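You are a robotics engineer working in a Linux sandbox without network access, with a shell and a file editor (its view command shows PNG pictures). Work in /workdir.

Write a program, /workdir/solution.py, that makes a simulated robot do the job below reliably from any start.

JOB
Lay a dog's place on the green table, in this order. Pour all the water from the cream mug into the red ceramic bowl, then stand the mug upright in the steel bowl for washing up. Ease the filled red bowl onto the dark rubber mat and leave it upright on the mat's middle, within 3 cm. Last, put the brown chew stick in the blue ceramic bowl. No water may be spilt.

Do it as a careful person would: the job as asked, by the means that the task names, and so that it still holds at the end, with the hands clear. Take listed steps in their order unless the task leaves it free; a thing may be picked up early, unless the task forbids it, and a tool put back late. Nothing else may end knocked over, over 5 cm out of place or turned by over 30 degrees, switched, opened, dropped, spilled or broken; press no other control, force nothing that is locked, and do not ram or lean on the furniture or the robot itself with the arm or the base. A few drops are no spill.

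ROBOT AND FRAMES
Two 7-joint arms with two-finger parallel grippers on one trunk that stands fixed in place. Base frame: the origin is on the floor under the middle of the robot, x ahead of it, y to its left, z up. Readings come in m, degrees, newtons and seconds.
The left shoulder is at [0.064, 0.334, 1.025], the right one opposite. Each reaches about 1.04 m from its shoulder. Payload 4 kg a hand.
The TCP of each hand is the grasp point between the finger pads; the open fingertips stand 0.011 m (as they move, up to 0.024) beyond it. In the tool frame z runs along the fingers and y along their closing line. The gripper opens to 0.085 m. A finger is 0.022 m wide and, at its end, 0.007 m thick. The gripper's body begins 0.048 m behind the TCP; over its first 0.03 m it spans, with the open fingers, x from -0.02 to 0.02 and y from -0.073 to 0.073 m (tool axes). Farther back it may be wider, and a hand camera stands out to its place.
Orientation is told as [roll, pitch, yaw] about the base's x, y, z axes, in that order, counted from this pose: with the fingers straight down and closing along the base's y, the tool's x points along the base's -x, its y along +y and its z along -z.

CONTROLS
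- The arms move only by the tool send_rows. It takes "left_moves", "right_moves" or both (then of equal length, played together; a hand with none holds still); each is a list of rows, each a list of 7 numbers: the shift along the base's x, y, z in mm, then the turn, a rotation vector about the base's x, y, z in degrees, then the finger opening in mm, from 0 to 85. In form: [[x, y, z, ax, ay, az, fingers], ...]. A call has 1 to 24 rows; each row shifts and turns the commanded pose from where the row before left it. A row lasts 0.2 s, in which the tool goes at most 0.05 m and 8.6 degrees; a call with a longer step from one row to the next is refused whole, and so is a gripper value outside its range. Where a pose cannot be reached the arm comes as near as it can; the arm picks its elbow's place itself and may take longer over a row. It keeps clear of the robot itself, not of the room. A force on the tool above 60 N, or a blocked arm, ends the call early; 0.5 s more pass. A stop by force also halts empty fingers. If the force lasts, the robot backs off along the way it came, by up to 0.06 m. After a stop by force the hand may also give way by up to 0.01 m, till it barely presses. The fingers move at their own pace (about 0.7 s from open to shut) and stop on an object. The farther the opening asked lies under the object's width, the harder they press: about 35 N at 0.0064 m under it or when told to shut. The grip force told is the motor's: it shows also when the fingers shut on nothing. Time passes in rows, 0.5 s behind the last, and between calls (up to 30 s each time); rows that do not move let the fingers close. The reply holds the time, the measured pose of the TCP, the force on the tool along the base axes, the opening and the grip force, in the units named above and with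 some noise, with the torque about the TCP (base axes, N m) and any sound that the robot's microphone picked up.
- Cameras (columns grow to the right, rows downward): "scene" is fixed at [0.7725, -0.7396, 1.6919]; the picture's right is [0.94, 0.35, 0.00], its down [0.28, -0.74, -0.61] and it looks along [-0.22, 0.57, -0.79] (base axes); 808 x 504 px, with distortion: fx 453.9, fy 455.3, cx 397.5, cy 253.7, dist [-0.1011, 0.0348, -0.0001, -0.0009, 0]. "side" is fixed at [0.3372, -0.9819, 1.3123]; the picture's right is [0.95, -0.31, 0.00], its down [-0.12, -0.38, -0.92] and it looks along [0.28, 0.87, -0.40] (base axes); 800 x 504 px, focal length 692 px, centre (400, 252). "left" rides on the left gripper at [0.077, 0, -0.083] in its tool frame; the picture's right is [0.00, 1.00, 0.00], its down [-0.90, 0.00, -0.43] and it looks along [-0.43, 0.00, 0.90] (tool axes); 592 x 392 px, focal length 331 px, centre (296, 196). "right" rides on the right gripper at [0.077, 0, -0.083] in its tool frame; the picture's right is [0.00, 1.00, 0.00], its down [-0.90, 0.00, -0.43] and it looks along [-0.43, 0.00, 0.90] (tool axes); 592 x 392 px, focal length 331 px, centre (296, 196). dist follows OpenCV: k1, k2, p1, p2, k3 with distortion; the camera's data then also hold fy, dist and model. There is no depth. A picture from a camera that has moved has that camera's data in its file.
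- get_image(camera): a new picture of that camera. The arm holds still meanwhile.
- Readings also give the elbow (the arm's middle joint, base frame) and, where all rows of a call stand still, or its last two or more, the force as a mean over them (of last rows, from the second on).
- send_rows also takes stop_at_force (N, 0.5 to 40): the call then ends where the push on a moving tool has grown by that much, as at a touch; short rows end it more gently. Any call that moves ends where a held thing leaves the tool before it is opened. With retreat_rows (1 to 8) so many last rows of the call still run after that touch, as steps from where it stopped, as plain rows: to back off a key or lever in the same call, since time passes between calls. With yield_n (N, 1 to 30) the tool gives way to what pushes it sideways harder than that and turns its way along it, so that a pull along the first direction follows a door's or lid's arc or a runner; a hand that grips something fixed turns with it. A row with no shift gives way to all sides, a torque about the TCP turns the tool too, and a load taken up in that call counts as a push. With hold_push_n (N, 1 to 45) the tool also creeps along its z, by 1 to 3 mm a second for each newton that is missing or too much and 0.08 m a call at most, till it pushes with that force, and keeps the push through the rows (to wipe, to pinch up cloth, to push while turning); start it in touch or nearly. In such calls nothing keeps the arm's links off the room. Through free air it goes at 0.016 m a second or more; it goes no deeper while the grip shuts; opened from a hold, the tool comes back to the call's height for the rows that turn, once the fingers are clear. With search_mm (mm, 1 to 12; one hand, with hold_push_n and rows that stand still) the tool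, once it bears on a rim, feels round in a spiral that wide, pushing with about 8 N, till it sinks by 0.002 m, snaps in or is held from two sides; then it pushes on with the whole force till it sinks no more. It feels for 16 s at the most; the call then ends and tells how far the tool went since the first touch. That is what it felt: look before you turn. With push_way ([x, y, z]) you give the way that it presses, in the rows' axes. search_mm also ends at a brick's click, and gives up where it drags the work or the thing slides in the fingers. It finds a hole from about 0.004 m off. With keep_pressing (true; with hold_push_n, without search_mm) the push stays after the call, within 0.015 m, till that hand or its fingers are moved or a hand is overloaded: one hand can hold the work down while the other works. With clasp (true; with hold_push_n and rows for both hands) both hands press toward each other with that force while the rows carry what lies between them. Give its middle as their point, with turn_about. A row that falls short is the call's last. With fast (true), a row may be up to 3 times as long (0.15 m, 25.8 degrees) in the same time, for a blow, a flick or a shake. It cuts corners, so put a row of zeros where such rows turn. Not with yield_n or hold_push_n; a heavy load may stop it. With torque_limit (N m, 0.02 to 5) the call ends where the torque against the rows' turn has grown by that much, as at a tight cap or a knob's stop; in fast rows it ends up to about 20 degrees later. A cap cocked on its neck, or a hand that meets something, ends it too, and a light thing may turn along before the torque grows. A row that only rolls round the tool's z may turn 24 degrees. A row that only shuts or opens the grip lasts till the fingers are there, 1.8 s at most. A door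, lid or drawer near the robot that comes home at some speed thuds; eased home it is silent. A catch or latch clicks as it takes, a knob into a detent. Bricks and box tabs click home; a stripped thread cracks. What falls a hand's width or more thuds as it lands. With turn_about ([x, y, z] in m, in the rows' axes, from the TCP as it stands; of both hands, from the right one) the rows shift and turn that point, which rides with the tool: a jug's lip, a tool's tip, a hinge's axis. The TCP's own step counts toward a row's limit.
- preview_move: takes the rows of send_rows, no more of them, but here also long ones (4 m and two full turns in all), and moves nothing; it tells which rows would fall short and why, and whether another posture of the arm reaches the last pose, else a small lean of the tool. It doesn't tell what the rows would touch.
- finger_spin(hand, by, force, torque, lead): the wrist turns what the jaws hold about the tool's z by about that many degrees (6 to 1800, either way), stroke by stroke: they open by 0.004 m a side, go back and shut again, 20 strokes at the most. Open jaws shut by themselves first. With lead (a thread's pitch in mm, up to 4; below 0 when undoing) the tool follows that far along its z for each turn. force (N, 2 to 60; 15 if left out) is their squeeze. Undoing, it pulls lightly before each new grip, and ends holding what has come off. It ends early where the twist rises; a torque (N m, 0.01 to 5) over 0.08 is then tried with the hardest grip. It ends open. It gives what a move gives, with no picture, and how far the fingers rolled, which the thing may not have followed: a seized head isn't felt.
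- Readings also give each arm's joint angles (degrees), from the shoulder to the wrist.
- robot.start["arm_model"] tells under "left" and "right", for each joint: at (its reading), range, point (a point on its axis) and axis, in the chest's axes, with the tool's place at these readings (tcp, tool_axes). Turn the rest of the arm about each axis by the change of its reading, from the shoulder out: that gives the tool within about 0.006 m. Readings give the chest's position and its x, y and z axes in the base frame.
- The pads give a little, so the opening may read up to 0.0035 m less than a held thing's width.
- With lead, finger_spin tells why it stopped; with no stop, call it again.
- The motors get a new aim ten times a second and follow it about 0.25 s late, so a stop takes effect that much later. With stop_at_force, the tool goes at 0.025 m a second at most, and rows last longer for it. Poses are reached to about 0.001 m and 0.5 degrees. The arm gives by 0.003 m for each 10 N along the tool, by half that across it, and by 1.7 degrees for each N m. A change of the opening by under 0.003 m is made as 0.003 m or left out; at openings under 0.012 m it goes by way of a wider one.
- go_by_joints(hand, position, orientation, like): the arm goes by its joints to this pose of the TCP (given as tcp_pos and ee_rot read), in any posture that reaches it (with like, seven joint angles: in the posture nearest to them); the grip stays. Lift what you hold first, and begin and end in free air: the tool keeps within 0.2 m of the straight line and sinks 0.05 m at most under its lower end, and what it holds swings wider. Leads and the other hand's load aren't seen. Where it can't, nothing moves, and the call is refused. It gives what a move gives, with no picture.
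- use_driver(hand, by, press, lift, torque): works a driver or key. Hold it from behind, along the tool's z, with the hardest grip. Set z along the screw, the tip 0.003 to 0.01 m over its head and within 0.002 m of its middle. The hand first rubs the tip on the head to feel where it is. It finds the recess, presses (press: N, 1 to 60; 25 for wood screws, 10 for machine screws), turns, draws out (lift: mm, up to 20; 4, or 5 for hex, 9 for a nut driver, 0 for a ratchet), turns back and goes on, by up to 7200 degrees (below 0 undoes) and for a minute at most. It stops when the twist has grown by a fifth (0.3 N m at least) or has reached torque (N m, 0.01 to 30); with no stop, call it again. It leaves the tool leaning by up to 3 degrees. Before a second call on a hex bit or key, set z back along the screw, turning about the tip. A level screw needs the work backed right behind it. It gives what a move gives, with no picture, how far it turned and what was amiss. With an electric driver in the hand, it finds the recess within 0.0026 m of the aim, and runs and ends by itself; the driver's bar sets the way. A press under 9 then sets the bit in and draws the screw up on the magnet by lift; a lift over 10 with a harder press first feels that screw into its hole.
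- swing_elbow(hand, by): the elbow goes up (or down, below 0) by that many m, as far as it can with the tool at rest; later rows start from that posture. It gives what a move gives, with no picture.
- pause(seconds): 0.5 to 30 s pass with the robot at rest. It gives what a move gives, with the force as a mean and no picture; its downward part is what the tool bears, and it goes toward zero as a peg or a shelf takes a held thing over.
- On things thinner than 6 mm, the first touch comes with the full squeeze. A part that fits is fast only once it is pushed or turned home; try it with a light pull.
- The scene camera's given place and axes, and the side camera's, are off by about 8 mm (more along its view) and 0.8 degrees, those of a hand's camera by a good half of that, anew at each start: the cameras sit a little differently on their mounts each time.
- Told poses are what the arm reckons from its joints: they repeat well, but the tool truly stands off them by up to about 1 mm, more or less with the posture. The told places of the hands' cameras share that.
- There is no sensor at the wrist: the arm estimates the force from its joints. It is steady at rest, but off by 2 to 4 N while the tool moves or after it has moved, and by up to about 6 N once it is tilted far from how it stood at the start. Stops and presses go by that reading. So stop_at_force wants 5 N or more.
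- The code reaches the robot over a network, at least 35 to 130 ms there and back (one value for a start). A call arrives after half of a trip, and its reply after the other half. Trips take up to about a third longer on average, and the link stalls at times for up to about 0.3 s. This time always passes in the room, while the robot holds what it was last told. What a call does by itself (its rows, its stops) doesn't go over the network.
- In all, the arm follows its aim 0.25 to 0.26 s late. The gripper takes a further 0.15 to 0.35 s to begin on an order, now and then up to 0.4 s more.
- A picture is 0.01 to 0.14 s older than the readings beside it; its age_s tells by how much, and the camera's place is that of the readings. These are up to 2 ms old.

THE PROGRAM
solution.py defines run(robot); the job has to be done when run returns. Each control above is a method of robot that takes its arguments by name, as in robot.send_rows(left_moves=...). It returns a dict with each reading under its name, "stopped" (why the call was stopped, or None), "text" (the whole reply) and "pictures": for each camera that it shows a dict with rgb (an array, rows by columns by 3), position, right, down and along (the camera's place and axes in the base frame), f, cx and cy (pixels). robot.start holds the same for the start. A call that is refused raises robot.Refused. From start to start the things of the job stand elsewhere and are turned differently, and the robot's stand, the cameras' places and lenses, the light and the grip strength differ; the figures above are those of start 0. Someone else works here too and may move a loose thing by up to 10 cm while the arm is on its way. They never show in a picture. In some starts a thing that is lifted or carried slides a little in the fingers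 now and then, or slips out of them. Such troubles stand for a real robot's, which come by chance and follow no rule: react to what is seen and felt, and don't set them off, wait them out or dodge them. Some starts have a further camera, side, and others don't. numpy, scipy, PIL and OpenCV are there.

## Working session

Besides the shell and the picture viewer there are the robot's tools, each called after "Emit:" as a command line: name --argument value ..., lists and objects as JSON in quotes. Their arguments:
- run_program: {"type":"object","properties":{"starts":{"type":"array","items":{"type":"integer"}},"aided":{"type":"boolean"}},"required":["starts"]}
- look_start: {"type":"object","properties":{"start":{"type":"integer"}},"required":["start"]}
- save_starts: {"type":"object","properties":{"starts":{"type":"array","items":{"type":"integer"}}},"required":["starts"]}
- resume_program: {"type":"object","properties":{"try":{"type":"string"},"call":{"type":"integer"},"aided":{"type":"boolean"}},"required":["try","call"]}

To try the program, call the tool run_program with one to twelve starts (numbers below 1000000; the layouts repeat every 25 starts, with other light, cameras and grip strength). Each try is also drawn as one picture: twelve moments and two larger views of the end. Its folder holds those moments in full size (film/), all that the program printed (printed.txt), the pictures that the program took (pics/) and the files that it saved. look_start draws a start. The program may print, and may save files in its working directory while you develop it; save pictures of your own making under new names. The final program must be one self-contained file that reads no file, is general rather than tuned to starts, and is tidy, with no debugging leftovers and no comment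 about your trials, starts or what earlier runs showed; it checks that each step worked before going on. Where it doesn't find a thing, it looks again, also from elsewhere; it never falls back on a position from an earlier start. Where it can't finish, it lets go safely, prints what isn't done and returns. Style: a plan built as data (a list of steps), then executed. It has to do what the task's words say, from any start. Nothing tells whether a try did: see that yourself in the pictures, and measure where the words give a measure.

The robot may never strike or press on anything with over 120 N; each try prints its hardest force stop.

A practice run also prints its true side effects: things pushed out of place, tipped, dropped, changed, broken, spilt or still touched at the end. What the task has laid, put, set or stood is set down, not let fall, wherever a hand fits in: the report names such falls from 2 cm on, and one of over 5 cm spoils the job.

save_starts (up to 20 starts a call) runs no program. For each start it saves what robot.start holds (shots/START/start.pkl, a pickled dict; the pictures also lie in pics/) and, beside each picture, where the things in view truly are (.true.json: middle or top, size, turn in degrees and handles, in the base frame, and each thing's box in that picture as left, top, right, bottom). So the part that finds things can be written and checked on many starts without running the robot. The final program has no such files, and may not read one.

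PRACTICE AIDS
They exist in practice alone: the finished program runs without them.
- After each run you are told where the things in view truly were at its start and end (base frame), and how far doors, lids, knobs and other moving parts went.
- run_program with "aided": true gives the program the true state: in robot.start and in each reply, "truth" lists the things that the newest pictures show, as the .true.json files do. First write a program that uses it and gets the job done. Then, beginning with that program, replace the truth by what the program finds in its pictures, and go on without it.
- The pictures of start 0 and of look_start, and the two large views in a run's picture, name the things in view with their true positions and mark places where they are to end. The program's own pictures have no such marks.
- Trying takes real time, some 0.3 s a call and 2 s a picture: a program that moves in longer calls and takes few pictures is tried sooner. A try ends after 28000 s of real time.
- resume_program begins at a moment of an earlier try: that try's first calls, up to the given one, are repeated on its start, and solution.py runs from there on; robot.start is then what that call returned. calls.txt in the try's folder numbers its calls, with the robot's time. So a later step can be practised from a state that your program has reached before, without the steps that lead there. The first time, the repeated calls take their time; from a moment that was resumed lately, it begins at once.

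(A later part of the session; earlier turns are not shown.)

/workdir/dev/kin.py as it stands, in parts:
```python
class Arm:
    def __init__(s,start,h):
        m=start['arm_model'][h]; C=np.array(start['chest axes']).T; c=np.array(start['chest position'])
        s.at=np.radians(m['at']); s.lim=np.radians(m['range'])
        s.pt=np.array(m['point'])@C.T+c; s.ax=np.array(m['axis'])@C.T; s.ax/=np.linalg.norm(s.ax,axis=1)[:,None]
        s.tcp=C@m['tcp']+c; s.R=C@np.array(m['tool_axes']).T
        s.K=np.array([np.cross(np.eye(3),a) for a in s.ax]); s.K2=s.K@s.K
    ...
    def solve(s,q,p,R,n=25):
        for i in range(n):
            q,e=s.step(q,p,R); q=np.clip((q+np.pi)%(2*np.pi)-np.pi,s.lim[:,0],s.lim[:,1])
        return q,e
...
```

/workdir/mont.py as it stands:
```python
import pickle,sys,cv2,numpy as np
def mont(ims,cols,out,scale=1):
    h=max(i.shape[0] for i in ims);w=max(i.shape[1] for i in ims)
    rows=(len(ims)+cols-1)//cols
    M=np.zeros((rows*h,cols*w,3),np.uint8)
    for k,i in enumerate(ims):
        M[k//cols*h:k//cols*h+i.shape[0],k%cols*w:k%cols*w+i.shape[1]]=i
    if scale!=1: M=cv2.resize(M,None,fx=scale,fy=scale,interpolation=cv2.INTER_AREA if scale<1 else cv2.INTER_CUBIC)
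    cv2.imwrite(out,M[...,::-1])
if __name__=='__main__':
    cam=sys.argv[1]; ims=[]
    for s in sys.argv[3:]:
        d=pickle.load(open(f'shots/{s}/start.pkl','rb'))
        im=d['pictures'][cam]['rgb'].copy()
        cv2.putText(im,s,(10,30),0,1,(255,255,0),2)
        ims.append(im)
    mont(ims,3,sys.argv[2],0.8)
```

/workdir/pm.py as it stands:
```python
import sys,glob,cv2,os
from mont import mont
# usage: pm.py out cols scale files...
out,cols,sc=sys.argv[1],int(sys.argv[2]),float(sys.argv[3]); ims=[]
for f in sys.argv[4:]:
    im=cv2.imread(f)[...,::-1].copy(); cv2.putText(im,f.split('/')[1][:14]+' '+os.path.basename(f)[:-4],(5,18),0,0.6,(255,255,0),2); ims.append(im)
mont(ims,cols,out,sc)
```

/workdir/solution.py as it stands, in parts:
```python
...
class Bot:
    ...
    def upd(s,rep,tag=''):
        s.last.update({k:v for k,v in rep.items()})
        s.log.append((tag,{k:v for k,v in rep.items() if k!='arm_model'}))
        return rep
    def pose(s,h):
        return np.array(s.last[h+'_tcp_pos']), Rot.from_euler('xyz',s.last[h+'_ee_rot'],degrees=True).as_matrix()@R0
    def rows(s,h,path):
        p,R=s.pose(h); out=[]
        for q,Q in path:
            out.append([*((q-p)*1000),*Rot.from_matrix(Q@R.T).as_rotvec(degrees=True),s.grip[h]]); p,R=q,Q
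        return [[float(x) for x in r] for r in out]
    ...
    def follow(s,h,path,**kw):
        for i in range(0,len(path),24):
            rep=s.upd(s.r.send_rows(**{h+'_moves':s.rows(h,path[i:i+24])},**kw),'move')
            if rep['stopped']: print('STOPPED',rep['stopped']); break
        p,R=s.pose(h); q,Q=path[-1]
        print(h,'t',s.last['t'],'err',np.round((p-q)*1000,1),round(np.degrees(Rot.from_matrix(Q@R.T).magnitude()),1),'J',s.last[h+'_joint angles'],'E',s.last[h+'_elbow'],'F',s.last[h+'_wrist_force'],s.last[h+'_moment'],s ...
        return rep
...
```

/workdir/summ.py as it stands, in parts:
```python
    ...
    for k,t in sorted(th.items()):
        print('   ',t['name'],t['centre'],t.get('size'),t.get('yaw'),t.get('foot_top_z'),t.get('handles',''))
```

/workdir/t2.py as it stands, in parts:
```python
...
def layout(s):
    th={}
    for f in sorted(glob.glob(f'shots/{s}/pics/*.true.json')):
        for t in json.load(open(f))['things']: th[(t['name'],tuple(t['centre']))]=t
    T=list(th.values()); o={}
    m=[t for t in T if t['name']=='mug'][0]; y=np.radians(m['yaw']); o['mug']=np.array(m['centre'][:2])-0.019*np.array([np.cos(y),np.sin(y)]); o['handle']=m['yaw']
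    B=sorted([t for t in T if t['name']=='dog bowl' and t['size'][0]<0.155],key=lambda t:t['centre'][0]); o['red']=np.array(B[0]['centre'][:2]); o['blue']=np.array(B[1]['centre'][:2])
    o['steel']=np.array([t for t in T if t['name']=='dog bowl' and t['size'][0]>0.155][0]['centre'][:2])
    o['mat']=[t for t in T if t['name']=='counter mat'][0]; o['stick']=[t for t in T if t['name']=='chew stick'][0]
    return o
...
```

View /workdir/v/m1.png

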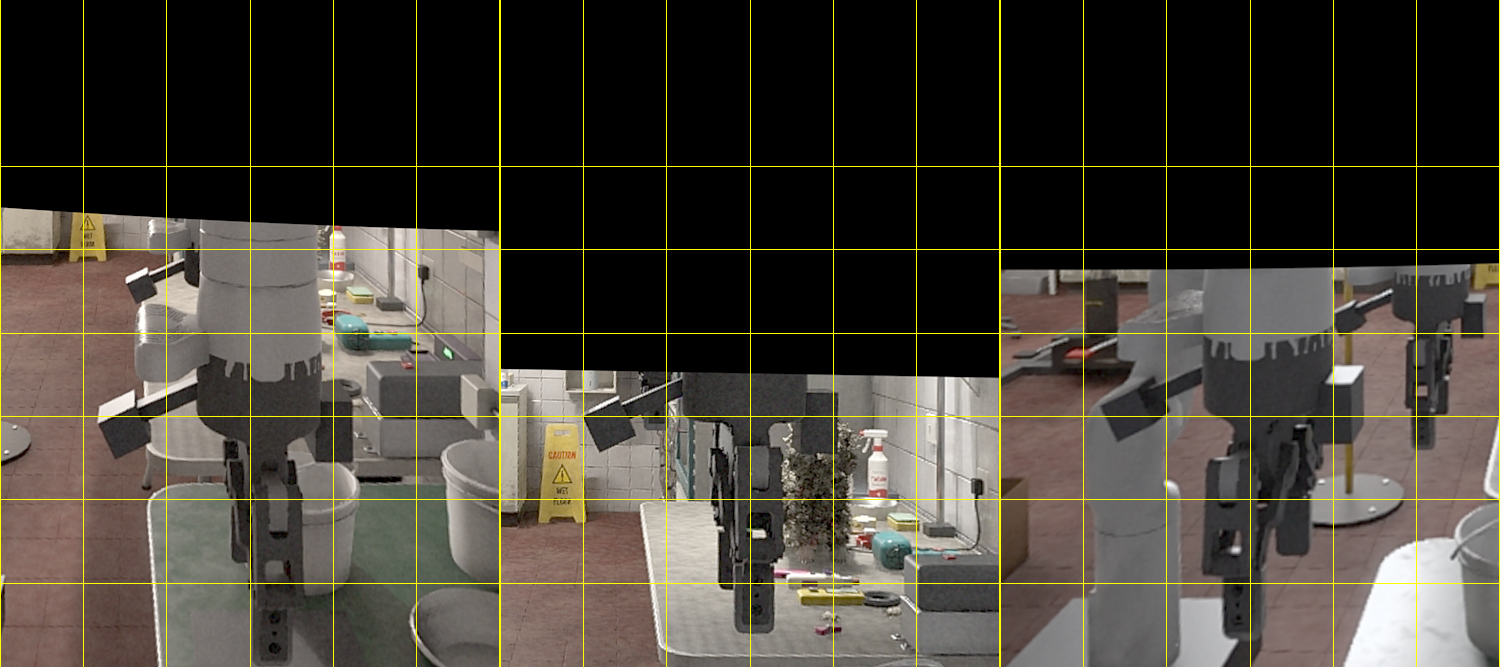

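```bash
cd /workdir; cat > dev/p0_head.py <<'E'
"""Lay a dog's place: pour the mug into the red bowl, stand the mug in the steel bowl,
ease the red bowl onto the mat and put the chew stick in the blue bowl.

Lengths are in metres and angles in degrees (joint angles in radians). A pose is a 4 x 4 matrix
in the base frame. Every motion is first rehearsed on a model of the arm and of the room.
"""
from dataclasses import dataclass, field, replace
from itertools import product
from typing import Callable

import cv2
import numpy as np
from scipy.optimize import least_squares
from scipy.spatial.transform import Rotation

HANDS = ("right", "left")
TABLE_Z = 0.80
OPEN = 0.085


@dataclass(frozen=True)
class Vessel:
    """An upright round thing."""
    radius: float
    foot_radius: float
    height: float
    floor: float


VESSELS = {
    "mug": Vessel(0.039, 0.038, 0.094, 0.006),
    "red bowl": Vessel(0.075, 0.052, 0.045, 0.005),
    "blue bowl": Vessel(0.075, 0.052, 0.045, 0.005),
    "steel bowl": Vessel(0.080, 0.056, 0.048, 0.002),
}
MUG, BOWL = VESSELS["mug"], VESSELS["red bowl"]
HANDLE_REACH = 0.077
BOWL_FLARE = 28.0
MAT_SIZE = (0.26, 0.19, 0.002)
STICK_SIZE = (0.12, 0.016, 0.016)


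class Setback(Exception):
    """A step did not go as planned; it may be tried again."""


class Impossible(Exception):
    """The job cannot be taken any further."""


# ---------------------------------------------------------------- geometry

def shift(x=0.0, y=0.0, z=0.0):
    pose = np.eye(4)
    pose[:3, 3] = x, y, z
    return pose


def turn(axis, degrees):
    i, j = {"x": (1, 2), "y": (2, 0), "z": (0, 1)}[axis]
    c, s = np.cos(np.radians(degrees)), np.sin(np.radians(degrees))
    pose = np.eye(4)
    pose[i, i], pose[i, j], pose[j, i], pose[j, j] = c, -s, s, c
    return pose


def standing(xy, height=0.0, yaw=0.0):
    """The pose of an upright thing whose foot is `height` above the table."""
    return shift(xy[0], xy[1], TABLE_Z + height) @ turn("z", yaw)


def leaning(lean):
    """Fingers down, then leant toward +x, with the hand's camera on the upper side."""
    return turn("y", -lean) @ turn("x", 180)


def raised(pose, height):
    return shift(z=height) @ pose


def carry_points(pose, points):
    return np.asarray(points) @ np.swapaxes(pose[..., :3, :3], -1, -2) + pose[..., None, :3, 3]


def wrap(degrees, period=360.0):
    return (degrees + period / 2) % period - period / 2


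def heading(degrees):
    return np.stack([np.cos(np.radians(degrees)), np.sin(np.radians(degrees))], axis=-1)


def bearing(vector):
    return np.degrees(np.arctan2(vector[1], vector[0]))


def yaw_of(pose):
    return bearing(pose[:2, 0])


def tilt_of(pose):
    return np.degrees(np.arccos(np.clip(pose[2, 2], -1, 1)))


def distance(a, b):
    return float(np.linalg.norm(np.asarray(a) - b))


def ring(radius, z=0.0, count=72):
    return np.c_[radius * heading(np.arange(count) * 360 / count), np.full(count, z)]


class Path:
    """Straight moves and shortest turns through a list of poses."""

    def __init__(self, poses):
        self.poses = np.array(poses)
        axes = self.poses[:, :3, :3]
        self.shifts = np.diff(self.poses[:, :3, 3], axis=0)
        self.turns = Rotation.from_matrix(axes[1:] @ axes[:-1].transpose(0, 2, 1)).as_rotvec()

    def durations(self, speed, turn_speed):
        return np.maximum(np.linalg.norm(self.shifts, axis=1) / speed,
                          np.degrees(np.linalg.norm(self.turns, axis=1)) / turn_speed) + 1e-9

    def at(self, times, durations):
        index = np.interp(times, np.r_[0, np.cumsum(durations)], np.arange(len(self.poses)))
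        leg = np.minimum(index.astype(int), len(durations) - 1)
        part = (index - leg)[:, None]
        poses = self.poses[leg]
        poses[:, :3, :3] = Rotation.from_rotvec(self.turns[leg] * part).as_matrix() @ poses[:, :3, :3]
        poses[:, :3, 3] += self.shifts[leg] * part
        return poses

    def steps(self, length=0.035, angle=9.0):
        durations = self.durations(length, angle)
        count = int(np.ceil(durations.sum()))
        return self.at(np.arange(1, count + 1) * durations.sum() / count, durations)

E
cat > dev/p2_plan.py <<'E'

# ---------------------------------------------------------------- rehearsing motions

class Arm:
    """Kinematics of one arm, for many postures at once."""

    def __init__(self, start, hand):
        model = start["arm_model"][hand]
        chest, origin = np.array(start["chest axes"]).T, np.array(start["chest position"])
        self.hand = hand
        self.zero = np.radians(model["at"])
        self.low, self.high = np.radians(model["range"]).T
        self.points = np.array(model["point"]) @ chest.T + origin
        self.axes = np.array(model["axis"]) @ chest.T
        self.axes /= np.linalg.norm(self.axes, axis=1, keepdims=True)
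        self.cross = np.array([np.cross(np.eye(3), axis) for axis in self.axes])
        self.tcp = chest @ model["tcp"] + origin
        self.tool_axes = chest @ np.array(model["tool_axes"]).T
        self.shoulder = self.points[1]

    def frames(self, joints):
        """The tool's poses, and a point and the direction of each joint's axis."""
        count = len(joints)
        rotation, offset = np.tile(np.eye(3), (count, 1, 1)), np.zeros((count, 3))
        points, axes = np.empty((count, 7, 3)), np.empty((count, 7, 3))
        for j, cross in enumerate(self.cross):
            points[:, j] = rotation @ self.points[j] + offset
            axes[:, j] = rotation @ self.axes[j]
            angle = (joints[:, j] - self.zero[j])[:, None, None]
            rotation = rotation @ (np.eye(3) + np.sin(angle) * cross + (1 - np.cos(angle)) * (cross @ cross))
            offset = points[:, j] - rotation @ self.points[j]
        tools = np.tile(np.eye(4), (count, 1, 1))
        tools[:, :3, :3], tools[:, :3, 3] = rotation @ self.tool_axes, rotation @ self.tcp + offset
        return tools, points, axes

    def step(self, joints, goals):
        """The least joint motion toward the goals, as the controller makes it, and the miss before it."""
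        tools, points, axes = self.frames(joints)
        jacobian = np.concatenate([np.cross(axes, tools[:, None, :3, 3] - points), 0.3 * axes], axis=2)
        twist = np.cross(tools[:, :3, :3], goals[:, :3, :3], axis=1).sum(axis=2) / 2
        error = np.concatenate([goals[:, :3, 3] - tools[:, :3, 3], 0.3 * twist], axis=1)
        square = jacobian.transpose(0, 2, 1) @ jacobian + 2e-4 * np.eye(6)
        change = (jacobian @ np.linalg.solve(square, error[..., None]))[..., 0]
        change *= np.minimum(1, 0.4 / (np.abs(change).max(axis=1, keepdims=True) + 1e-9))
        return joints + change, np.linalg.norm(error, axis=1) + (np.einsum(
            "nij,nij->n", tools[:, :3, :3], goals[:, :3, :3]) < 1)

    def postures(self, goals, seeds=24):
        """For each goal, the distinct elbow-up postures that reach it."""
        goals = np.repeat(goals, seeds, axis=0)
        spread = np.random.default_rng(0).uniform(-1, 1, (len(goals), 7))
        joints = np.radians([0, 40, 0, 90, 0, 0, 0] + spread * [70, 30, 90, 30, 130, 100, 130])
        for _ in range(30):
            joints, miss = self.step(joints, goals)
            joints = np.clip(wrap(joints, 2 * np.pi), self.low, self.high)
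        found = []
        for group, misses in zip(joints.reshape(-1, seeds, 7), miss.reshape(-1, seeds)):
            distinct = []
            for posture in group[(misses < 1e-3) & (group[:, 1] > -0.2) & (np.abs(group[:, 2]) < 2.0)]:
                if all(np.abs(posture - other).max() > 0.35 for other in distinct):
                    distinct.append(posture)
            found.append(distinct)
        return found


def hand_balls(opening):
    """Balls (x, y, z, radius) in the tool frame that cover the hand; the first two are the finger tips."""
    half, advance = opening / 2, 0.013 * (1 - (opening / OPEN) ** 2)
    finger = [(half + 0.003, advance + 0.002, 0.009), (half + 0.008, advance - 0.020, 0.012),
              (half + 0.018, advance - 0.040, 0.015), (half / 2 + 0.036, advance / 2 - 0.058, 0.015),
              (0.058, -0.078, 0.016)]
    body = [(0, 0, -0.078, 0.03), (0, 0, -0.115, 0.045), (0.085, 0, -0.098, 0.021),
            (0.05, 0, -0.145, 0.04), (-0.045, 0, -0.098, 0.025)]
    wrist = [(0, 0, z, 0.048) for z in (-0.16, -0.21, -0.26, -0.31)]
    return np.array([(0, side * y, z, r) for y, z, r in finger for side in (-1, 1)] + body + wrist)


def link_points(points):
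    """Points along the upper arm and the forearm."""
    part = np.linspace(0, 1, 5)[None, :, None]
    return np.concatenate([points[:, [a]] * (1 - part) + points[:, [b]] * part for a, b in ((1, 3), (3, 5))], axis=1)


@dataclass
class Room:
    """What an arm has to keep clear of. Posts are upright cylinders (x, y, radius, top)."""
    table: np.ndarray
    posts: np.ndarray
    robot_balls: np.ndarray

    def clearance(self, centres, radii):
        """The gaps of balls to the things on the table, the wall and the furniture beside the table."""
        (_, right), (far, left) = self.table
        x, y, z = np.moveaxis(centres, -1, 0)
        gaps = np.minimum(far + 0.015 - x, np.hypot(np.maximum(far - 0.11 - x, 0), np.maximum(1.18 - z, 0)))
        gaps = np.minimum(gaps, np.hypot(np.maximum(np.minimum(y - right, left - y) + 0.07, 0), np.maximum(z - 0.94, 0)))
        for px, py, radius, top in self.posts:
            beside, above = np.hypot(x - px, y - py) - radius, z - top
            gaps = np.minimum(gaps, np.hypot(np.maximum(beside, 0), np.maximum(above, 0)))
        return gaps - radii


def ease(arm, room, joints, balls):
    """How comfortable postures are: 1 is roomy, 0 is at a joint's end or touching something."""
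    tools, points, _ = arm.frames(joints)
    travel = np.degrees(np.minimum(joints - arm.low, arm.high - joints))
    travel[:, 3] = np.minimum(travel[:, 3], np.degrees(joints[:, 3]) - 8)
    hand, links = carry_points(tools, balls[:, :3]), link_points(points)
    bulky = balls[:, 3] > 0.02
    wanted = np.where(bulky, 0.03, 0.012)
    others = room.robot_balls
    column = np.array([[*arm.shoulder[:2], z, 0.07] for z in (0.78, 0.86, 0.94, 1.02)])

    def gap(centres, radii, obstacles):
        spans = np.linalg.norm(centres[:, :, None] - obstacles[:, :3], axis=-1)
        return (spans - obstacles[:, 3] - np.reshape(radii, (-1, 1))).min(axis=(1, 2))

    return np.min([
        (travel.min(axis=1) - 2) / 20,
        (room.clearance(hand, balls[:, 3]) / wanted).min(axis=1),
        (hand[:, bulky, 2] - balls[bulky, 3] - TABLE_Z).min(axis=1) / 0.02,
        room.clearance(links, 0.055).min(axis=1) / 0.04,
        (links[:, :, 2].min(axis=1) - TABLE_Z - 0.12) / 0.05,
        (gap(hand[:, bulky], balls[bulky, 3], np.r_[others, column]) - 0.02) / 0.04,
        (gap(links[:, 2:], 0.055, others) - 0.02) / 0.04,
        np.ones(len(joints))], axis=0)


@dataclass
class Course:
    """A rehearsed motion so far: where it ends, its tightest spot, its cost and the choices made."""
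    arm: Arm
    joints: np.ndarray
    pose: np.ndarray
    ease: float = 1.0
    cost: float = 0.0
    choices: dict = field(default_factory=dict)

    @property
    def merit(self):
        return self.ease - self.cost

    def __getitem__(self, name):
        return self.choices[name]


def best(courses, keep):
    """The best few courses, taking each set of named choices twice at most."""
    kept, seen = [], {}
    for course in sorted(courses, key=lambda c: -c.merit):
        key = (course.arm.hand, *(v for v in course.choices.values() if np.isscalar(v)))
        seen[key] = seen.get(key, 0) + 1
        if seen[key] <= 2:
            kept.append(course)
    return kept[:keep]


def begin(arm, room, balls, options):
    """Courses that start at the given (pose, cost, choices), in every comfortable posture."""
    courses = []
    if options:
        for (pose, cost, choices), postures in zip(options, arm.postures([option[0] for option in options])):
            if postures:
                courses += [Course(arm, joints, pose, comfort, cost, {**choices, "entry": pose, "posture": joints})
                            for joints, comfort in zip(postures, ease(arm, room, np.array(postures), balls))
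                            if comfort > 0]
    return courses


def extend(courses, room, balls, options):
    """Rehearse each (poses, cost, choices) of options(course) after each course; keep the feasible ones."""
    trials = [(course, Path([course.pose, *poses]).steps(), cost, choices)
              for course in courses for poses, cost, choices in options(course)]
    if not trials:
        return []
    arm = courses[0].arm
    joints = np.array([trial[0].joints for trial in trials])
    comfort = np.array([trial[0].ease for trial in trials])
    lengths = np.array([len(trial[1]) for trial in trials])
    for index in range(lengths.max()):
        live = np.flatnonzero((comfort > 0) & (lengths > index))
        if not len(live):
            break
        goals = np.array([trials[i][1][index] for i in live])
        moved = joints[live]
        for _ in range(3):
            moved, miss = arm.step(moved, goals)
        smooth = (32 - np.degrees(np.abs(moved - joints[live]).max(axis=1))) / 14
        comfort[live] = np.min([comfort[live], smooth, ease(arm, room, moved, balls), np.where(miss < 0.003, 1, -1)], axis=0)
        joints[live] = moved
    return [Course(arm, q, steps[-1], c, course.cost + cost, {**course.choices, **choices})
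            for (course, steps, cost, choices), q, c in zip(trials, joints, comfort) if c > 0]

E
cat > dev/e2.py <<'E'
import pickle
LOG=[]
class Bot:
    def __init__(s,robot):
        s.r=robot; s.last=dict(robot.start); s.grip={h:s.last[h+'_opening'] for h in HANDS}
    def upd(s,rep,tag=''):
        s.last.update(rep); LOG.append((tag,{k:v for k,v in rep.items() if k!='arm_model'})); return rep
    def pose(s,h):
        T=shift(*s.last[h+'_tcp_pos']); T[:3,:3]=Rotation.from_euler('xyz',s.last[h+'_ee_rot'],degrees=True).as_matrix(); return T@turn('y',180)
    def q(s,h): return np.radians(s.last[h+'_joint angles'])
    def rep(s,h,tag):
        print(tag,h,'t',s.last['t'],s.last[h+'_tcp_pos'],'J',s.last[h+'_joint angles'],'F',s.last[h+'_wrist_force'],s.last[h+'_moment'],s.last[h+'_opening'],s.last[h+'_gripper_force'],s.last['stopped'],[k+':'+str(v) for k,v in s.last.items() if 'sound' in k or 'hear' in k])
    def follow(s,h,poses,speed=0.2,turn_speed=35,**kw):
        path=Path([s.pose(h),*poses]); dur=path.durations(speed*0.2,turn_speed*0.2); total=dur.sum()
        calls=int(np.ceil(total/21))
        for c in range(calls):
            n=int(np.ceil(total/calls))+3
            w=np.minimum(1,np.minimum(np.arange(1,n+1),np.arange(n,0,-1))/4)
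            ps=path.at((c+np.cumsum(w)/w.sum())*total/calls,dur)
            p=Path([s.pose(h),*ps]); rows=np.c_[p.shifts*1000,np.degrees(p.turns),np.full(n,min(85,s.grip[h]*1000))]
            rep=s.upd(s.r.send_rows(**{h+'_moves':rows.tolist()},**kw),'move'); s.rep(h,'move')
            if rep['stopped']: print(rep['text']); return rep
        return rep
    def fingers(s,h,w):
        s.grip[h]=w; s.upd(s.r.send_rows(**{h+'_moves':[[0,0,0,0,0,0,w*1000]]}),'grip'); s.rep(h,'grip')
    def look(s,*cs):
        for c in cs: rep=s.upd(s.r.get_image(camera=c),'look '+c)
        print('   truth',[(t['name'],t['centre'],t.get('tilt'),t.get('yaw'),{k:v for k,v in t.items() if k not in('name','centre','tilt','yaw','size','foot_top_z','handles')}) for t in rep.get('truth',[]) if t['name'] in('mug','dog bowl','chew stick')])
    def joints(s,h,T,like):
        o=Rotation.from_matrix((T@turn('y',180))[:3,:3]).as_euler('xyz',degrees=True)
        s.upd(s.r.go_by_joints(hand=h,position=T[:3,3].tolist(),orientation=o.tolist(),like=np.degrees(like).tolist()),'joints'); print('want',np.degrees(like).round(1)); s.rep(h,'joints')
def layout(T):
    o={}
    m=[t for t in T if t['name']=='mug'][0]; o['mug']=np.array(m['centre'][:2])-0.019*heading(m['yaw']); o['handle']=m['yaw']
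    B=sorted([t for t in T if t['name']=='dog bowl' and t['size'][0]<0.155],key=lambda t:t['centre'][0]); o['red']=np.array(B[0]['centre'][:2]); o['blue']=np.array(B[1]['centre'][:2])
    o['steel']=np.array([t for t in T if t['name']=='dog bowl' and t['size'][0]>0.155][0]['centre'][:2])
    o['mat']=np.array([t for t in T if t['name']=='counter mat'][0]['centre'][:2]); o['stick']=[t for t in T if t['name']=='chew stick'][0]
    p=np.array([t for t in T if t['name']=='coat mask pail handle'][0]['pivot'][:2]); o['pail']=p; c=p+[0.083,-0.21]
    o['table']=np.array([c-[.2815,.42],c+[.2815,.42]])
    return o
def mkroom(L,skip=()):
    posts=[(*L['pail'],.085,.97),(*(L['pail']+[.28,0]),.085,.935)]
    for k,n in (('mug','mug'),('red','red bowl'),('blue','blue bowl'),('steel','steel bowl')):
        if k not in skip: posts.append((*L[k],VESSELS[n].radius,.8+VESSELS[n].height))
    return Room(L['table'],np.array(posts),np.array([[0,0,z,.06] for z in np.arange(.8,1.8,.1)]+[[.06,.33,z,.07] for z in (.8,.9,1.)]))
GRASP=shift(z=0.073)@leaning(45)
def pour_poses(bowl,grasp,lip,yaw,swing,tilts):
    lip_pt=np.r_[MUG.radius*heading(lip),MUG.height]; out=[]
    for t in tilts:
        d=yaw+lip+swing*t
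        R=turn('z',d)@turn('y',t)@turn('z',-lip)@shift(*-lip_pt)
        hgt=BOWL.height+0.018+max(MUG.height*np.cos(np.radians(t)),0.012)
        out.append(standing(bowl-0.018*heading(d),hgt)@R@grasp)
    return out
def run(robot):
    import time
    b=Bot(robot); L=layout(robot.start['truth']); h='right'; arm=Arm(robot.start,h)
    try:
        t0=time.process_time()
        balls=hand_balls(OPEN); room=mkroom(L,('mug',))
        opts=[(standing(L['mug'],0,az)@GRASP@shift(z=-.1),0,{'az':az}) for az in range(-180,180,15) if abs(wrap(L['handle']-az,180))<50]
        C=begin(arm,room,balls,opts); print(len(C))
        C=extend(C,room,balls,lambda c:[([standing(L['mug'],0,c['az'])@GRASP,standing(L['mug'],0.065,c['az'])@GRASP],0,{})]); C=best(C,30); print(len(C))
        def pours(c):
            for lip,yaw,sw in product((-50,50),range(-120,121,20),(0,0.7)):
                if abs(wrap(L['handle']-c['az']-lip))>50:
                    yield pour_poses(L['red'],GRASP,lip,c['az']+yaw,sw*np.sign(lip),np.arange(0,116,11.5)),abs(yaw)/600,{'lip':lip,'yaw':c['az']+yaw,'swing':sw*np.sign(lip)}
        C=extend(C,room,balls,pours); print(len(C)); C=best(C,30)
        def places(c):
            back=pour_poses(L['red'],GRASP,c['lip'],c['yaw'],c['swing'],np.arange(0,116,11.5))[::-1]
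            for dy in range(-120,121,20):
                T=standing(L['steel'],0.002,c['yaw']+dy)@GRASP
                yield back+[raised(T,0.065),T,T@shift(z=-.1)],abs(dy)/600,{'put':c['yaw']+dy}
        C=best(extend(C,room,balls,places),5); print('time',time.process_time()-t0)
        for c in C: print(round(c.ease,2),round(c.cost,2),{k:v for k,v in c.choices.items() if np.isscalar(v)},np.degrees(c['posture']).round(0))
        c=C[0]
        b.joints('left',shift(.3,.5,1.2)@leaning(10),np.radians([0,10,0,80,0,80,0]))
        up=raised(c['entry'],0.1); q=c['posture'][None]
        for i in range(10): q,_=arm.step(q,up[None])
        b.joints(h,up,q[0]); b.follow(h,[c['entry']]); b.look(h)
        G=standing(L['mug'],0,c['az'])@GRASP
        b.follow(h,[G],0.06); b.look(h); b.fingers(h,0); b.look(h)
        b.follow(h,[raised(G,0.065)],0.06); b.look(h,'side')
        P=lambda ts:pour_poses(L['red'],GRASP,c['lip'],c['yaw'],c['swing'],ts)
        b.follow(h,P([0]),0.08,20); b.look(h,'side')
        for t in range(0,105,15):
            b.follow(h,P(np.linspace(t,t+15,4)),0.05,12); print('tilt',t+15); b.look(h,'side')
        b.follow(h,P(np.linspace(105,115,4)),0.05,12); b.upd(robot.pause(seconds=2)); b.look(h,'side')
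        b.follow(h,P(np.linspace(115,0,12)),0.15,30); b.look(h,'side')
        T=standing(L['steel'],0.002,c['put'])@GRASP
        b.follow(h,[raised(T,0.065)],0.15); b.look(h)
        b.follow(h,[raised(T,0.01)],0.08); b.follow(h,[raised(T,-0.006)],0.02,stop_at_force=6); b.look(h)
        b.fingers(h,OPEN); b.follow(h,[b.pose(h)@shift(z=-.1)],0.08); b.look(h,'side','scene')
    finally:
        pickle.dump(LOG,open('log.pkl','wb'))
E
cat dev/p0_head.py dev/p2_plan.py dev/e2.py > solution.py
```

```text
(no output)
```

Emit:
run_program --starts '[0]' --aided true

```text
start 0: the program ran to its end; ended at 74 s after 53 calls; force stops 0; side effects: none; picture: runs/003_start0/film.png
truly, at the start (base frame, m): mug middle [0.488, -0.396, 0.847], turned -39.0 degrees; dog bowl middle [0.67, -0.305, 0.822], turned 180.0 degrees; dog bowl middle [0.78, -0.055, 0.824], turned 180.0 degrees; counter mat middle [0.56, -0.075, 0.801], turned -90.0 degrees; chew stick middle [0.912, -0.417, 0.807], turned -149.0 degrees; dog bowl middle [0.891, -0.257, 0.822], turned 70.0 degrees; coat mask pail handle middle [0.629, 0.12, 0.937], turned to 42.3 degrees (shut -100.0, open 100.0); bath front flap middle [0.378, -0.591, 0.801], turned to -0.0 degrees (shut 0.0, open 88.0)
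truly, at the end (base frame, m): mug middle [0.8, -0.055, 0.851], turned 2.0 degrees; dog bowl middle [0.67, -0.305, 0.822], turned 180.0 degrees; dog bowl middle [0.78, -0.055, 0.824], turned 180.0 degrees; counter mat middle [0.56, -0.075, 0.801], turned -90.0 degrees; chew stick middle [0.912, -0.417, 0.807], turned -149.0 degrees; dog bowl middle [0.891, -0.257, 0.822], turned 70.0 degrees; coat mask pail handle middle [0.629, 0.12, 0.937], turned to 42.3 degrees (shut -100.0, open 100.0); folding grooming table middle [0.698, -0.055, 0.4], turned 180.0 degrees; coat mask pail middle [0.615, 0.155, 0.856], turned -158.0 degrees; coat balm pail handle middle [0.921, 0.109, 0.904], turned to 100.0 degrees (shut -100.0, open 100.0); coat balm pail middle [0.895, 0.155, 0.865], turned -150.0 degrees
truly, parts that move: coat mask pail handle turns from -100 (shut) to 100 (open) degrees: 42.3 at the start, 42.3 to 42.3 on the way, 42.3 at the end; bath front flap turns from 0 (shut) to 88 (open) degrees: -0 at the start, -0 to -0 on the way, -0 at the end; coat balm pail handle turns from -100 (shut) to 100 (open) degrees: 100 at the start, 100 to 100 on the way, 100 at the end
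 -0.12, -0.49] 0.0784 33.6 None []
   truth [('mug', [0.8, -0.054, 0.913], 0, 2.0, {}), ('dog bowl', [0.67, -0.305, 0.822], 0, 180.0, {}), ('dog bowl', [0.78, -0.055, 0.824], 0, 180.0, {}), ('chew stick', [0.912, -0.417, 0.807], 0, -149.0, {}), ('dog bowl', [0.891, -0.257, 0.822], 0, 70.0, {})]
move right t 68.3 [0.7802, -0.0554, 0.8858] J [17.9, 62.2, -39.3, 62.9, -92.5, -63.8, 82.2] F [-1.6, 2.1, -0.9] [-0.05, 0.13, -0.07] 0.0784 33.5 None []
move right t 70.4 [0.7803, -0.0552, 0.8774] J [17.9, 62.7, -38.9, 63.0, -92.2, -63.4, 81.7] F [-1.1, 1.3, -1.4] [-0.08, -0.2, -0.15] 0.0784 34.2 stopped in row 8 (right hand): the force on the tool changed by as much as was asked; the commanded pose now lies on the row's line, as far along as the tool got []
t: 70.4
left_tcp_pos: [0.2999, 0.4998, 1.2002]
left_ee_rot: [0.0, 10.0, -180.0]
left_wrist_force: [-1.0, 1.2, -0.7]
left_moment: [0.0, -0.02, -0.06]
left_opening: 0.0851
left_gripper_force: 0.1
left_joint angles: [-3.3, -10.2, 30.3, 86.9, -0.3, 93.6, 33.5]
left_elbow: [-0.011, 0.332, 1.44]
right_tcp_pos: [0.7803, -0.0552, 0.8774]
right_ee_rot: [0.0, 45.0, 160.1]
right_wrist_force: [-1.1, 1.3, -1.4]
right_moment: [-0.08, -0.2, -0.15]
right_opening: 0.0784
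right_gripper_force: 34.2
right_joint angles: [17.9, 62.7, -38.9, 63.0, -92.2, -63.4, 81.7]
right_elbow: [0.4159, -0.2221, 1.2211]
right joints allow a turn about the tool's z of: [260.0, -90.0]
chest position: [-0.0, -0.0, 1.0248]
chest axes: [[1.0, 0.0, 0.0], [0.0, 1.0, 0.0], [0.0, 0.0, 1.0]]
stopped in row 8 (right hand): the force on the tool changed by as much as was asked; the commanded pose now lies on the row's line, as far along as the tool got
   truth [('mug', [0.8, -0.055, 0.851], 0, 2.0, {}), ('dog bowl', [0.67, -0.305, 0.822], 0, 180.0, {}), ('dog bowl', [0.78, -0.055, 0.824], 0, 180.0, {}), ('chew stick', [0.912, -0.417, 0.807], 0, -149.0, {}), ('dog bowl', [0.891, -0.257, 0.822], 0, 70.0, {})]
grip right t 71.4 [0.7804, -0.0552, 0.8778] J [17.9, 62.7, -38.9, 63.0, -92.3, -63.4, 81.7] F [-1.0, 1.9, 0.1] [-0.12, -0.12, -0.23] 0.0851 0.0 None []
move right t 73.9 [0.7133, -0.0306, 0.9485] J [20.5, 53.4, -41.4, 70.4, -96.8, -69.8, 79.3] F [-0.9, 1.0, 0.0] [0.1, -0.11, -0.18] 0.0851 0.0 None []
   truth [('mug', [0.8, -0.055, 0.851], 0, 2.0, {}), ('dog bowl', [0.67, -0.305, 0.822], 0, 180.0, {}), ('dog bowl', [0.78, -0.055, 0.824], 0, 180.0, {}), ('chew stick', [0.912, -0.417, 0.807], 0, -149.0, {}), ('dog bowl', [0.891, -0.257, 0.822], 0, 70.0, {})]
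```

```bash
cd /workdir; grep -E "^(move|grip|joints|want|tilt|time|[0-9])|truth" runs/003_start0/printed.txt | cut -c1-170 | sed "s/, ('dog.*//" | head -70; ls runs/003_start0/pics/*.png | wc -l;  python3 pm.py v/m1.png 4 0.75 $(ls runs/003_start0/pics/*_right.png | tail -n +2)
```

```text
35
10
47
time 0.719730911
0.46 0.07 {'az': -60, 'lip': -50, 'yaw': -60, 'swing': np.float64(-0.7), 'put': -20} [   1.   29.  -47.  122. -114.  -77.   32.]
0.46 0.07 {'az': -60, 'lip': -50, 'yaw': -40, 'swing': np.float64(-0.7), 'put': -20} [   1.   29.  -47.  122. -114.  -77.   32.]
0.46 0.1 {'az': -60, 'lip': -50, 'yaw': 0, 'swing': np.float64(-0.7), 'put': 0} [   1.   29.  -47.  122. -114.  -77.   32.]
0.46 0.1 {'az': -75, 'lip': -50, 'yaw': -75, 'swing': np.float64(-0.7), 'put': -15} [  -1.   40.  -53.  109. -117.  -92.   26.]
0.46 0.1 {'az': -75, 'lip': -50, 'yaw': -75, 'swing': np.float64(-0.7), 'put': -15} [  16.   30.  -24.  110. -126.  -77.   35.]
want [ 0. 10.  0. 80.  0. 80.  0.]
joints left t 6.5 [0.2998, 0.4998, 1.2002] J [-3.3, -10.2, 30.3, 86.9, -0.3, 93.6, 33.4] F [0.1, -0.2, 1.0] [0.23, 0.15, -0.06] 0.0851 0.1 None []
want [  -5.9   16.5  -51.7  113.  -123.6  -81.6   51.7]
joints right t 17.4 [0.4381, -0.3235, 1.0434] J [-4.4, 15.6, -49.3, 113.3, -124.1, -80.3, 52.5] F [-1.0, 0.6, -0.9] [-0.01, -0.18, -0.09] 0.0851 0.0 None []
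move right t 19.1 [0.4379, -0.3223, 0.9436] J [2.5, 28.4, -45.2, 122.5, -114.1, -75.9, 31.9] F [-2.1, 0.6, -1.0] [-0.04, -0.32, 0.07] 0.0851 0.1 None []
   truth [('mug', [0.488, -0.396, 0.847], 0, -39.0, {})
move right t 22.1 [0.4727, -0.3844, 0.8735] J [-2.8, 37.4, -36.8, 126.5, -98.0, -67.6, 24.7] F [-2.2, -0.3, 0.2] [0.18, -0.2, 0.07] 0.0851 0.0 None []
   truth [('mug', [0.488, -0.396, 0.847], 0, -39.0, {})
grip right t 24.1 [0.4726, -0.3842, 0.8739] J [-2.8, 37.3, -36.8, 126.5, -98.1, -67.6, 24.8] F [-2.4, 0.2, 0.2] [0.13, -0.24, 0.02] 0.0784 34.3 None []
   truth [('mug', [0.488, -0.396, 0.847], 0, -39.0, {})
move right t 26.6 [0.4731, -0.3838, 0.9379] J [-6.8, 27.8, -40.9, 122.9, -107.0, -68.4, 38.2] F [-2.7, 1.4, -5.0] [-0.14, -0.31, 0.1] 0.0784 34.5 None []
   truth [('mug', [0.489, -0.396, 0.911], 0, -39.0, {})
move right t 31.1 [0.6894, -0.2515, 0.9359] J [10.0, 53.2, -36.3, 70.6, -106.2, -84.8, 60.8] F [-3.8, 2.1, -4.5] [-0.16, -0.38, 0.08] 0.0784 34.5 None []
   truth [('mug', [0.705, -0.264, 0.909], 0, -39.0, {})
move right t 33.9 [0.7015, -0.2522, 0.9445] J [5.1, 51.1, -39.2, 68.1, -111.9, -80.1, 52.2] F [-2.2, 2.5, -5.2] [-0.33, -0.33, -0.09] 0.0784 34.5 None []
tilt 15
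   truth [('mug', [0.718, -0.26, 0.916], 15, -48.0, {})
move right t 36.8 [0.7112, -0.2573, 0.9449] J [0.2, 48.3, -40.2, 72.1, -114.0, -71.6, 37.1] F [-2.4, -0.2, -4.6] [0.0, -0.34, -0.03] 0.0784 34.6 None []
tilt 30
   truth [('mug', [0.731, -0.263, 0.919], 30, -57.0, {})
move right t 39.6 [0.717, -0.268, 0.9423] J [-3.9, 44.6, -38.9, 80.7, -111.9, -59.8, 17.1] F [-2.3, 0.4, -4.6] [-0.12, -0.4, 0.03] 0.0784 34.5 None []
tilt 45
   truth [('mug', [0.74, -0.273, 0.919], 45, -65.0, {})
move right t 42.5 [0.7193, -0.2785, 0.9328] J [-3.9, 41.8, -34.1, 91.6, -99.5, -49.3, -13.7] F [-1.1, 2.5, -2.9] [-0.16, 0.14, -0.32] 0.0784 34.4 None []
tilt 60
   truth [('mug', [0.746, -0.285, 0.914], 60, -71.0, {})
move right t 45.3 [0.7154, -0.2909, 0.9197] J [0.3, 42.0, -27.7, 101.3, -79.8, -48.9, -51.7] F [-1.1, 2.9, -2.9] [-0.12, 0.03, -0.3] 0.0784 34.3 None []
tilt 75
   truth [('mug', [0.745, -0.3, 0.906], 75, -77.0, {})
move right t 48.4 [0.7091, -0.2997, 0.9137] J [6.3, 47.2, -24.4, 106.1, -67.2, -63.8, -82.6] F [-0.5, 2.6, -1.6] [0.11, 0.25, -0.35] 0.0784 34.3 None []
tilt 90
   truth [('mug', [0.739, -0.314, 0.907], 90, -83.0, {})
move right t 51.2 [0.6982, -0.3074, 0.918] J [13.1, 54.1, -21.0, 105.3, -65.9, -80.8, -102.1] F [0.2, 2.2, -3.2] [0.04, 0.1, -0.5] 0.0784 34.6 None []
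tilt 105
   truth [('mug', [0.725, -0.327, 0.919], 105, -88.0, {})
move right t 53.7 [0.6908, -0.3085, 0.9199] J [17.8, 60.3, -18.2, 100.8, -68.5, -91.4, -111.3] F [-0.2, 1.7, -4.1] [-0.06, 0.05, -0.4] 0.0784 34.3 None []
   truth [('mug', [0.715, -0.331, 0.925], 115, -92.0, {})
move right t 59.9 [0.7184, -0.2777, 0.935] J [-3.6, 41.9, -34.1, 89.6, -103.3, -50.4, -7.7] F [-0.6, 1.8, -2.5] [-0.07, 0.1, -0.27] 0.0784 34.2 None []
move right t 63.5 [0.6898, -0.2516, 0.936] J [10.3, 52.7, -35.3, 70.9, -106.8, -83.9, 61.1] F [-1.8, 0.2, -3.9] [-0.09, -0.17, 0.09] 0.0784 33.5 None []
   truth [('mug', [0.705, -0.264, 0.909], 0, -38.0, {})
move right t 66.3 [0.7801, -0.0541, 0.9391] J [18.2, 58.4, -40.1, 59.9, -96.8, -66.4, 88.3] F [0.1, 4.2, -3.6] [-0.31, -0.12, -0.49] 0.0784 33.6 None []
   truth [('mug', [0.8, -0.054, 0.913], 0, 2.0, {})
move right t 68.3 [0.7802, -0.0554, 0.8858] J [17.9, 62.2, -39.3, 62.9, -92.5, -63.8, 82.2] F [-1.6, 2.1, -0.9] [-0.05, 0.13, -0.07] 0.0784 33.5 None []
move right t 70.4 [0.7803, -0.0552, 0.8774] J [17.9, 62.7, -38.9, 63.0, -92.2, -63.4, 81.7] F [-1.1, 1.3, -1.4] [-0.08, -0.2, -0.15] 0.0784 34.2 stopped in row 8 (right h
   truth [('mug', [0.8, -0.055, 0.851], 0, 2.0, {})
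grip right t 71.4 [0.7804, -0.0552, 0.8778] J [17.9, 62.7, -38.9, 63.0, -92.3, -63.4, 81.7] F [-1.0, 1.9, 0.1] [-0.12, -0.12, -0.23] 0.0851 0.0 None []
move right t 73.9 [0.7133, -0.0306, 0.9485] J [20.5, 53.4, -41.4, 70.4, -96.8, -69.8, 79.3] F [-0.9, 1.0, 0.0] [0.1, -0.11, -0.18] 0.0851 0.0 None []
   truth [('mug', [0.8, -0.055, 0.851], 0, 2.0, {})
34
```

View /workdir/v/m1.png

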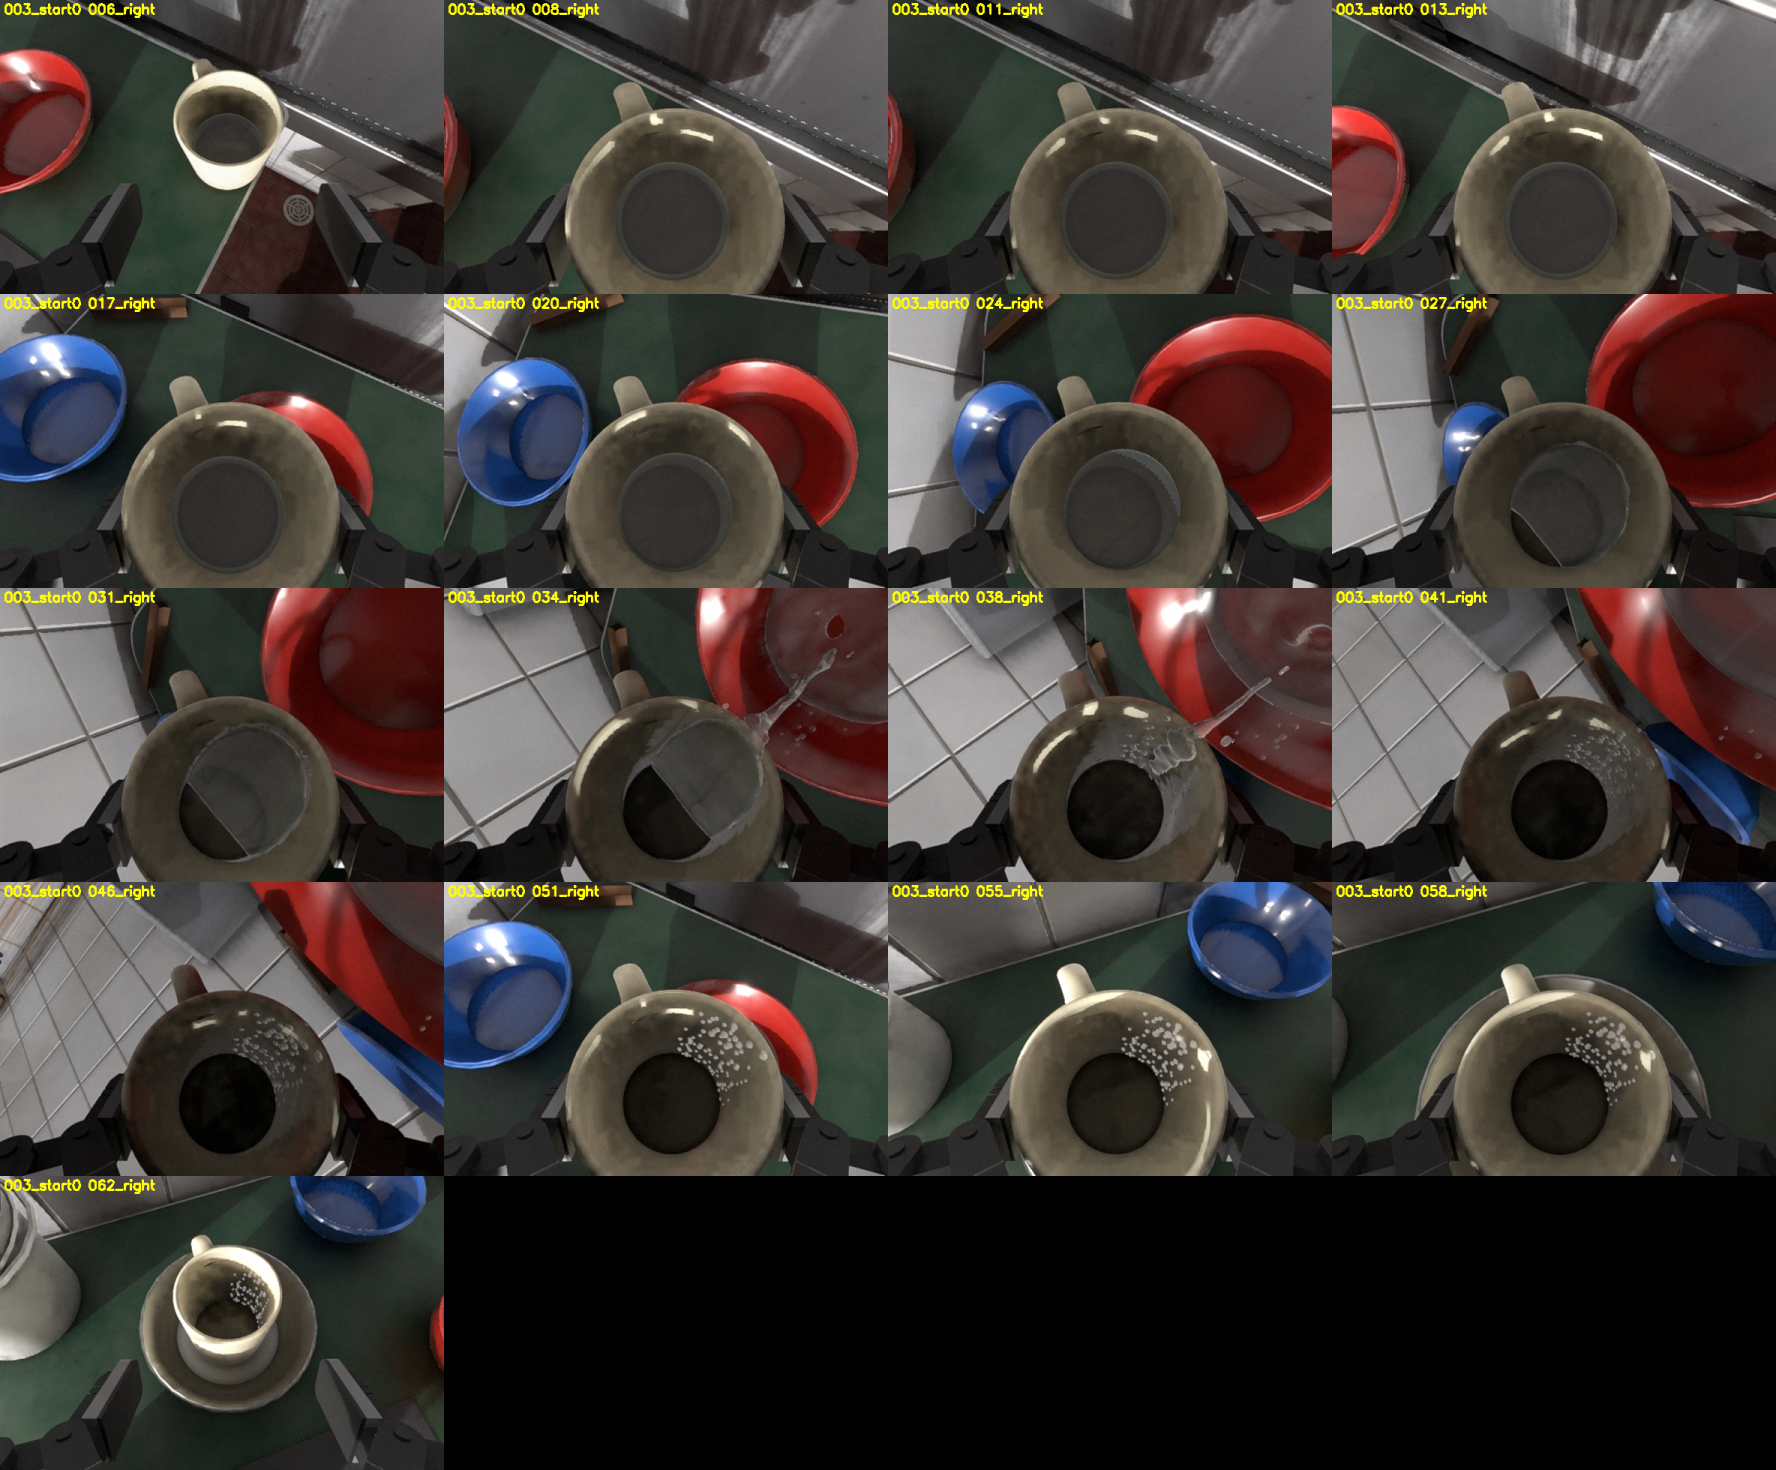

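```bash
cd /workdir; python3 - <<'E'
import glob,cv2,numpy as np
from mont import mont
fs=sorted(glob.glob('runs/003_start0/pics/*_side.png'))[2:]
ims=[]
for f in fs[2:]:
    im=cv2.imread(f)[130:480,300:760,::-1]; im=(255*(im/255.)**0.6).astype('u1'); ims.append(im)
mont(ims,3,'v/m1.png',1.0)
E
```

```text
(no output)
```

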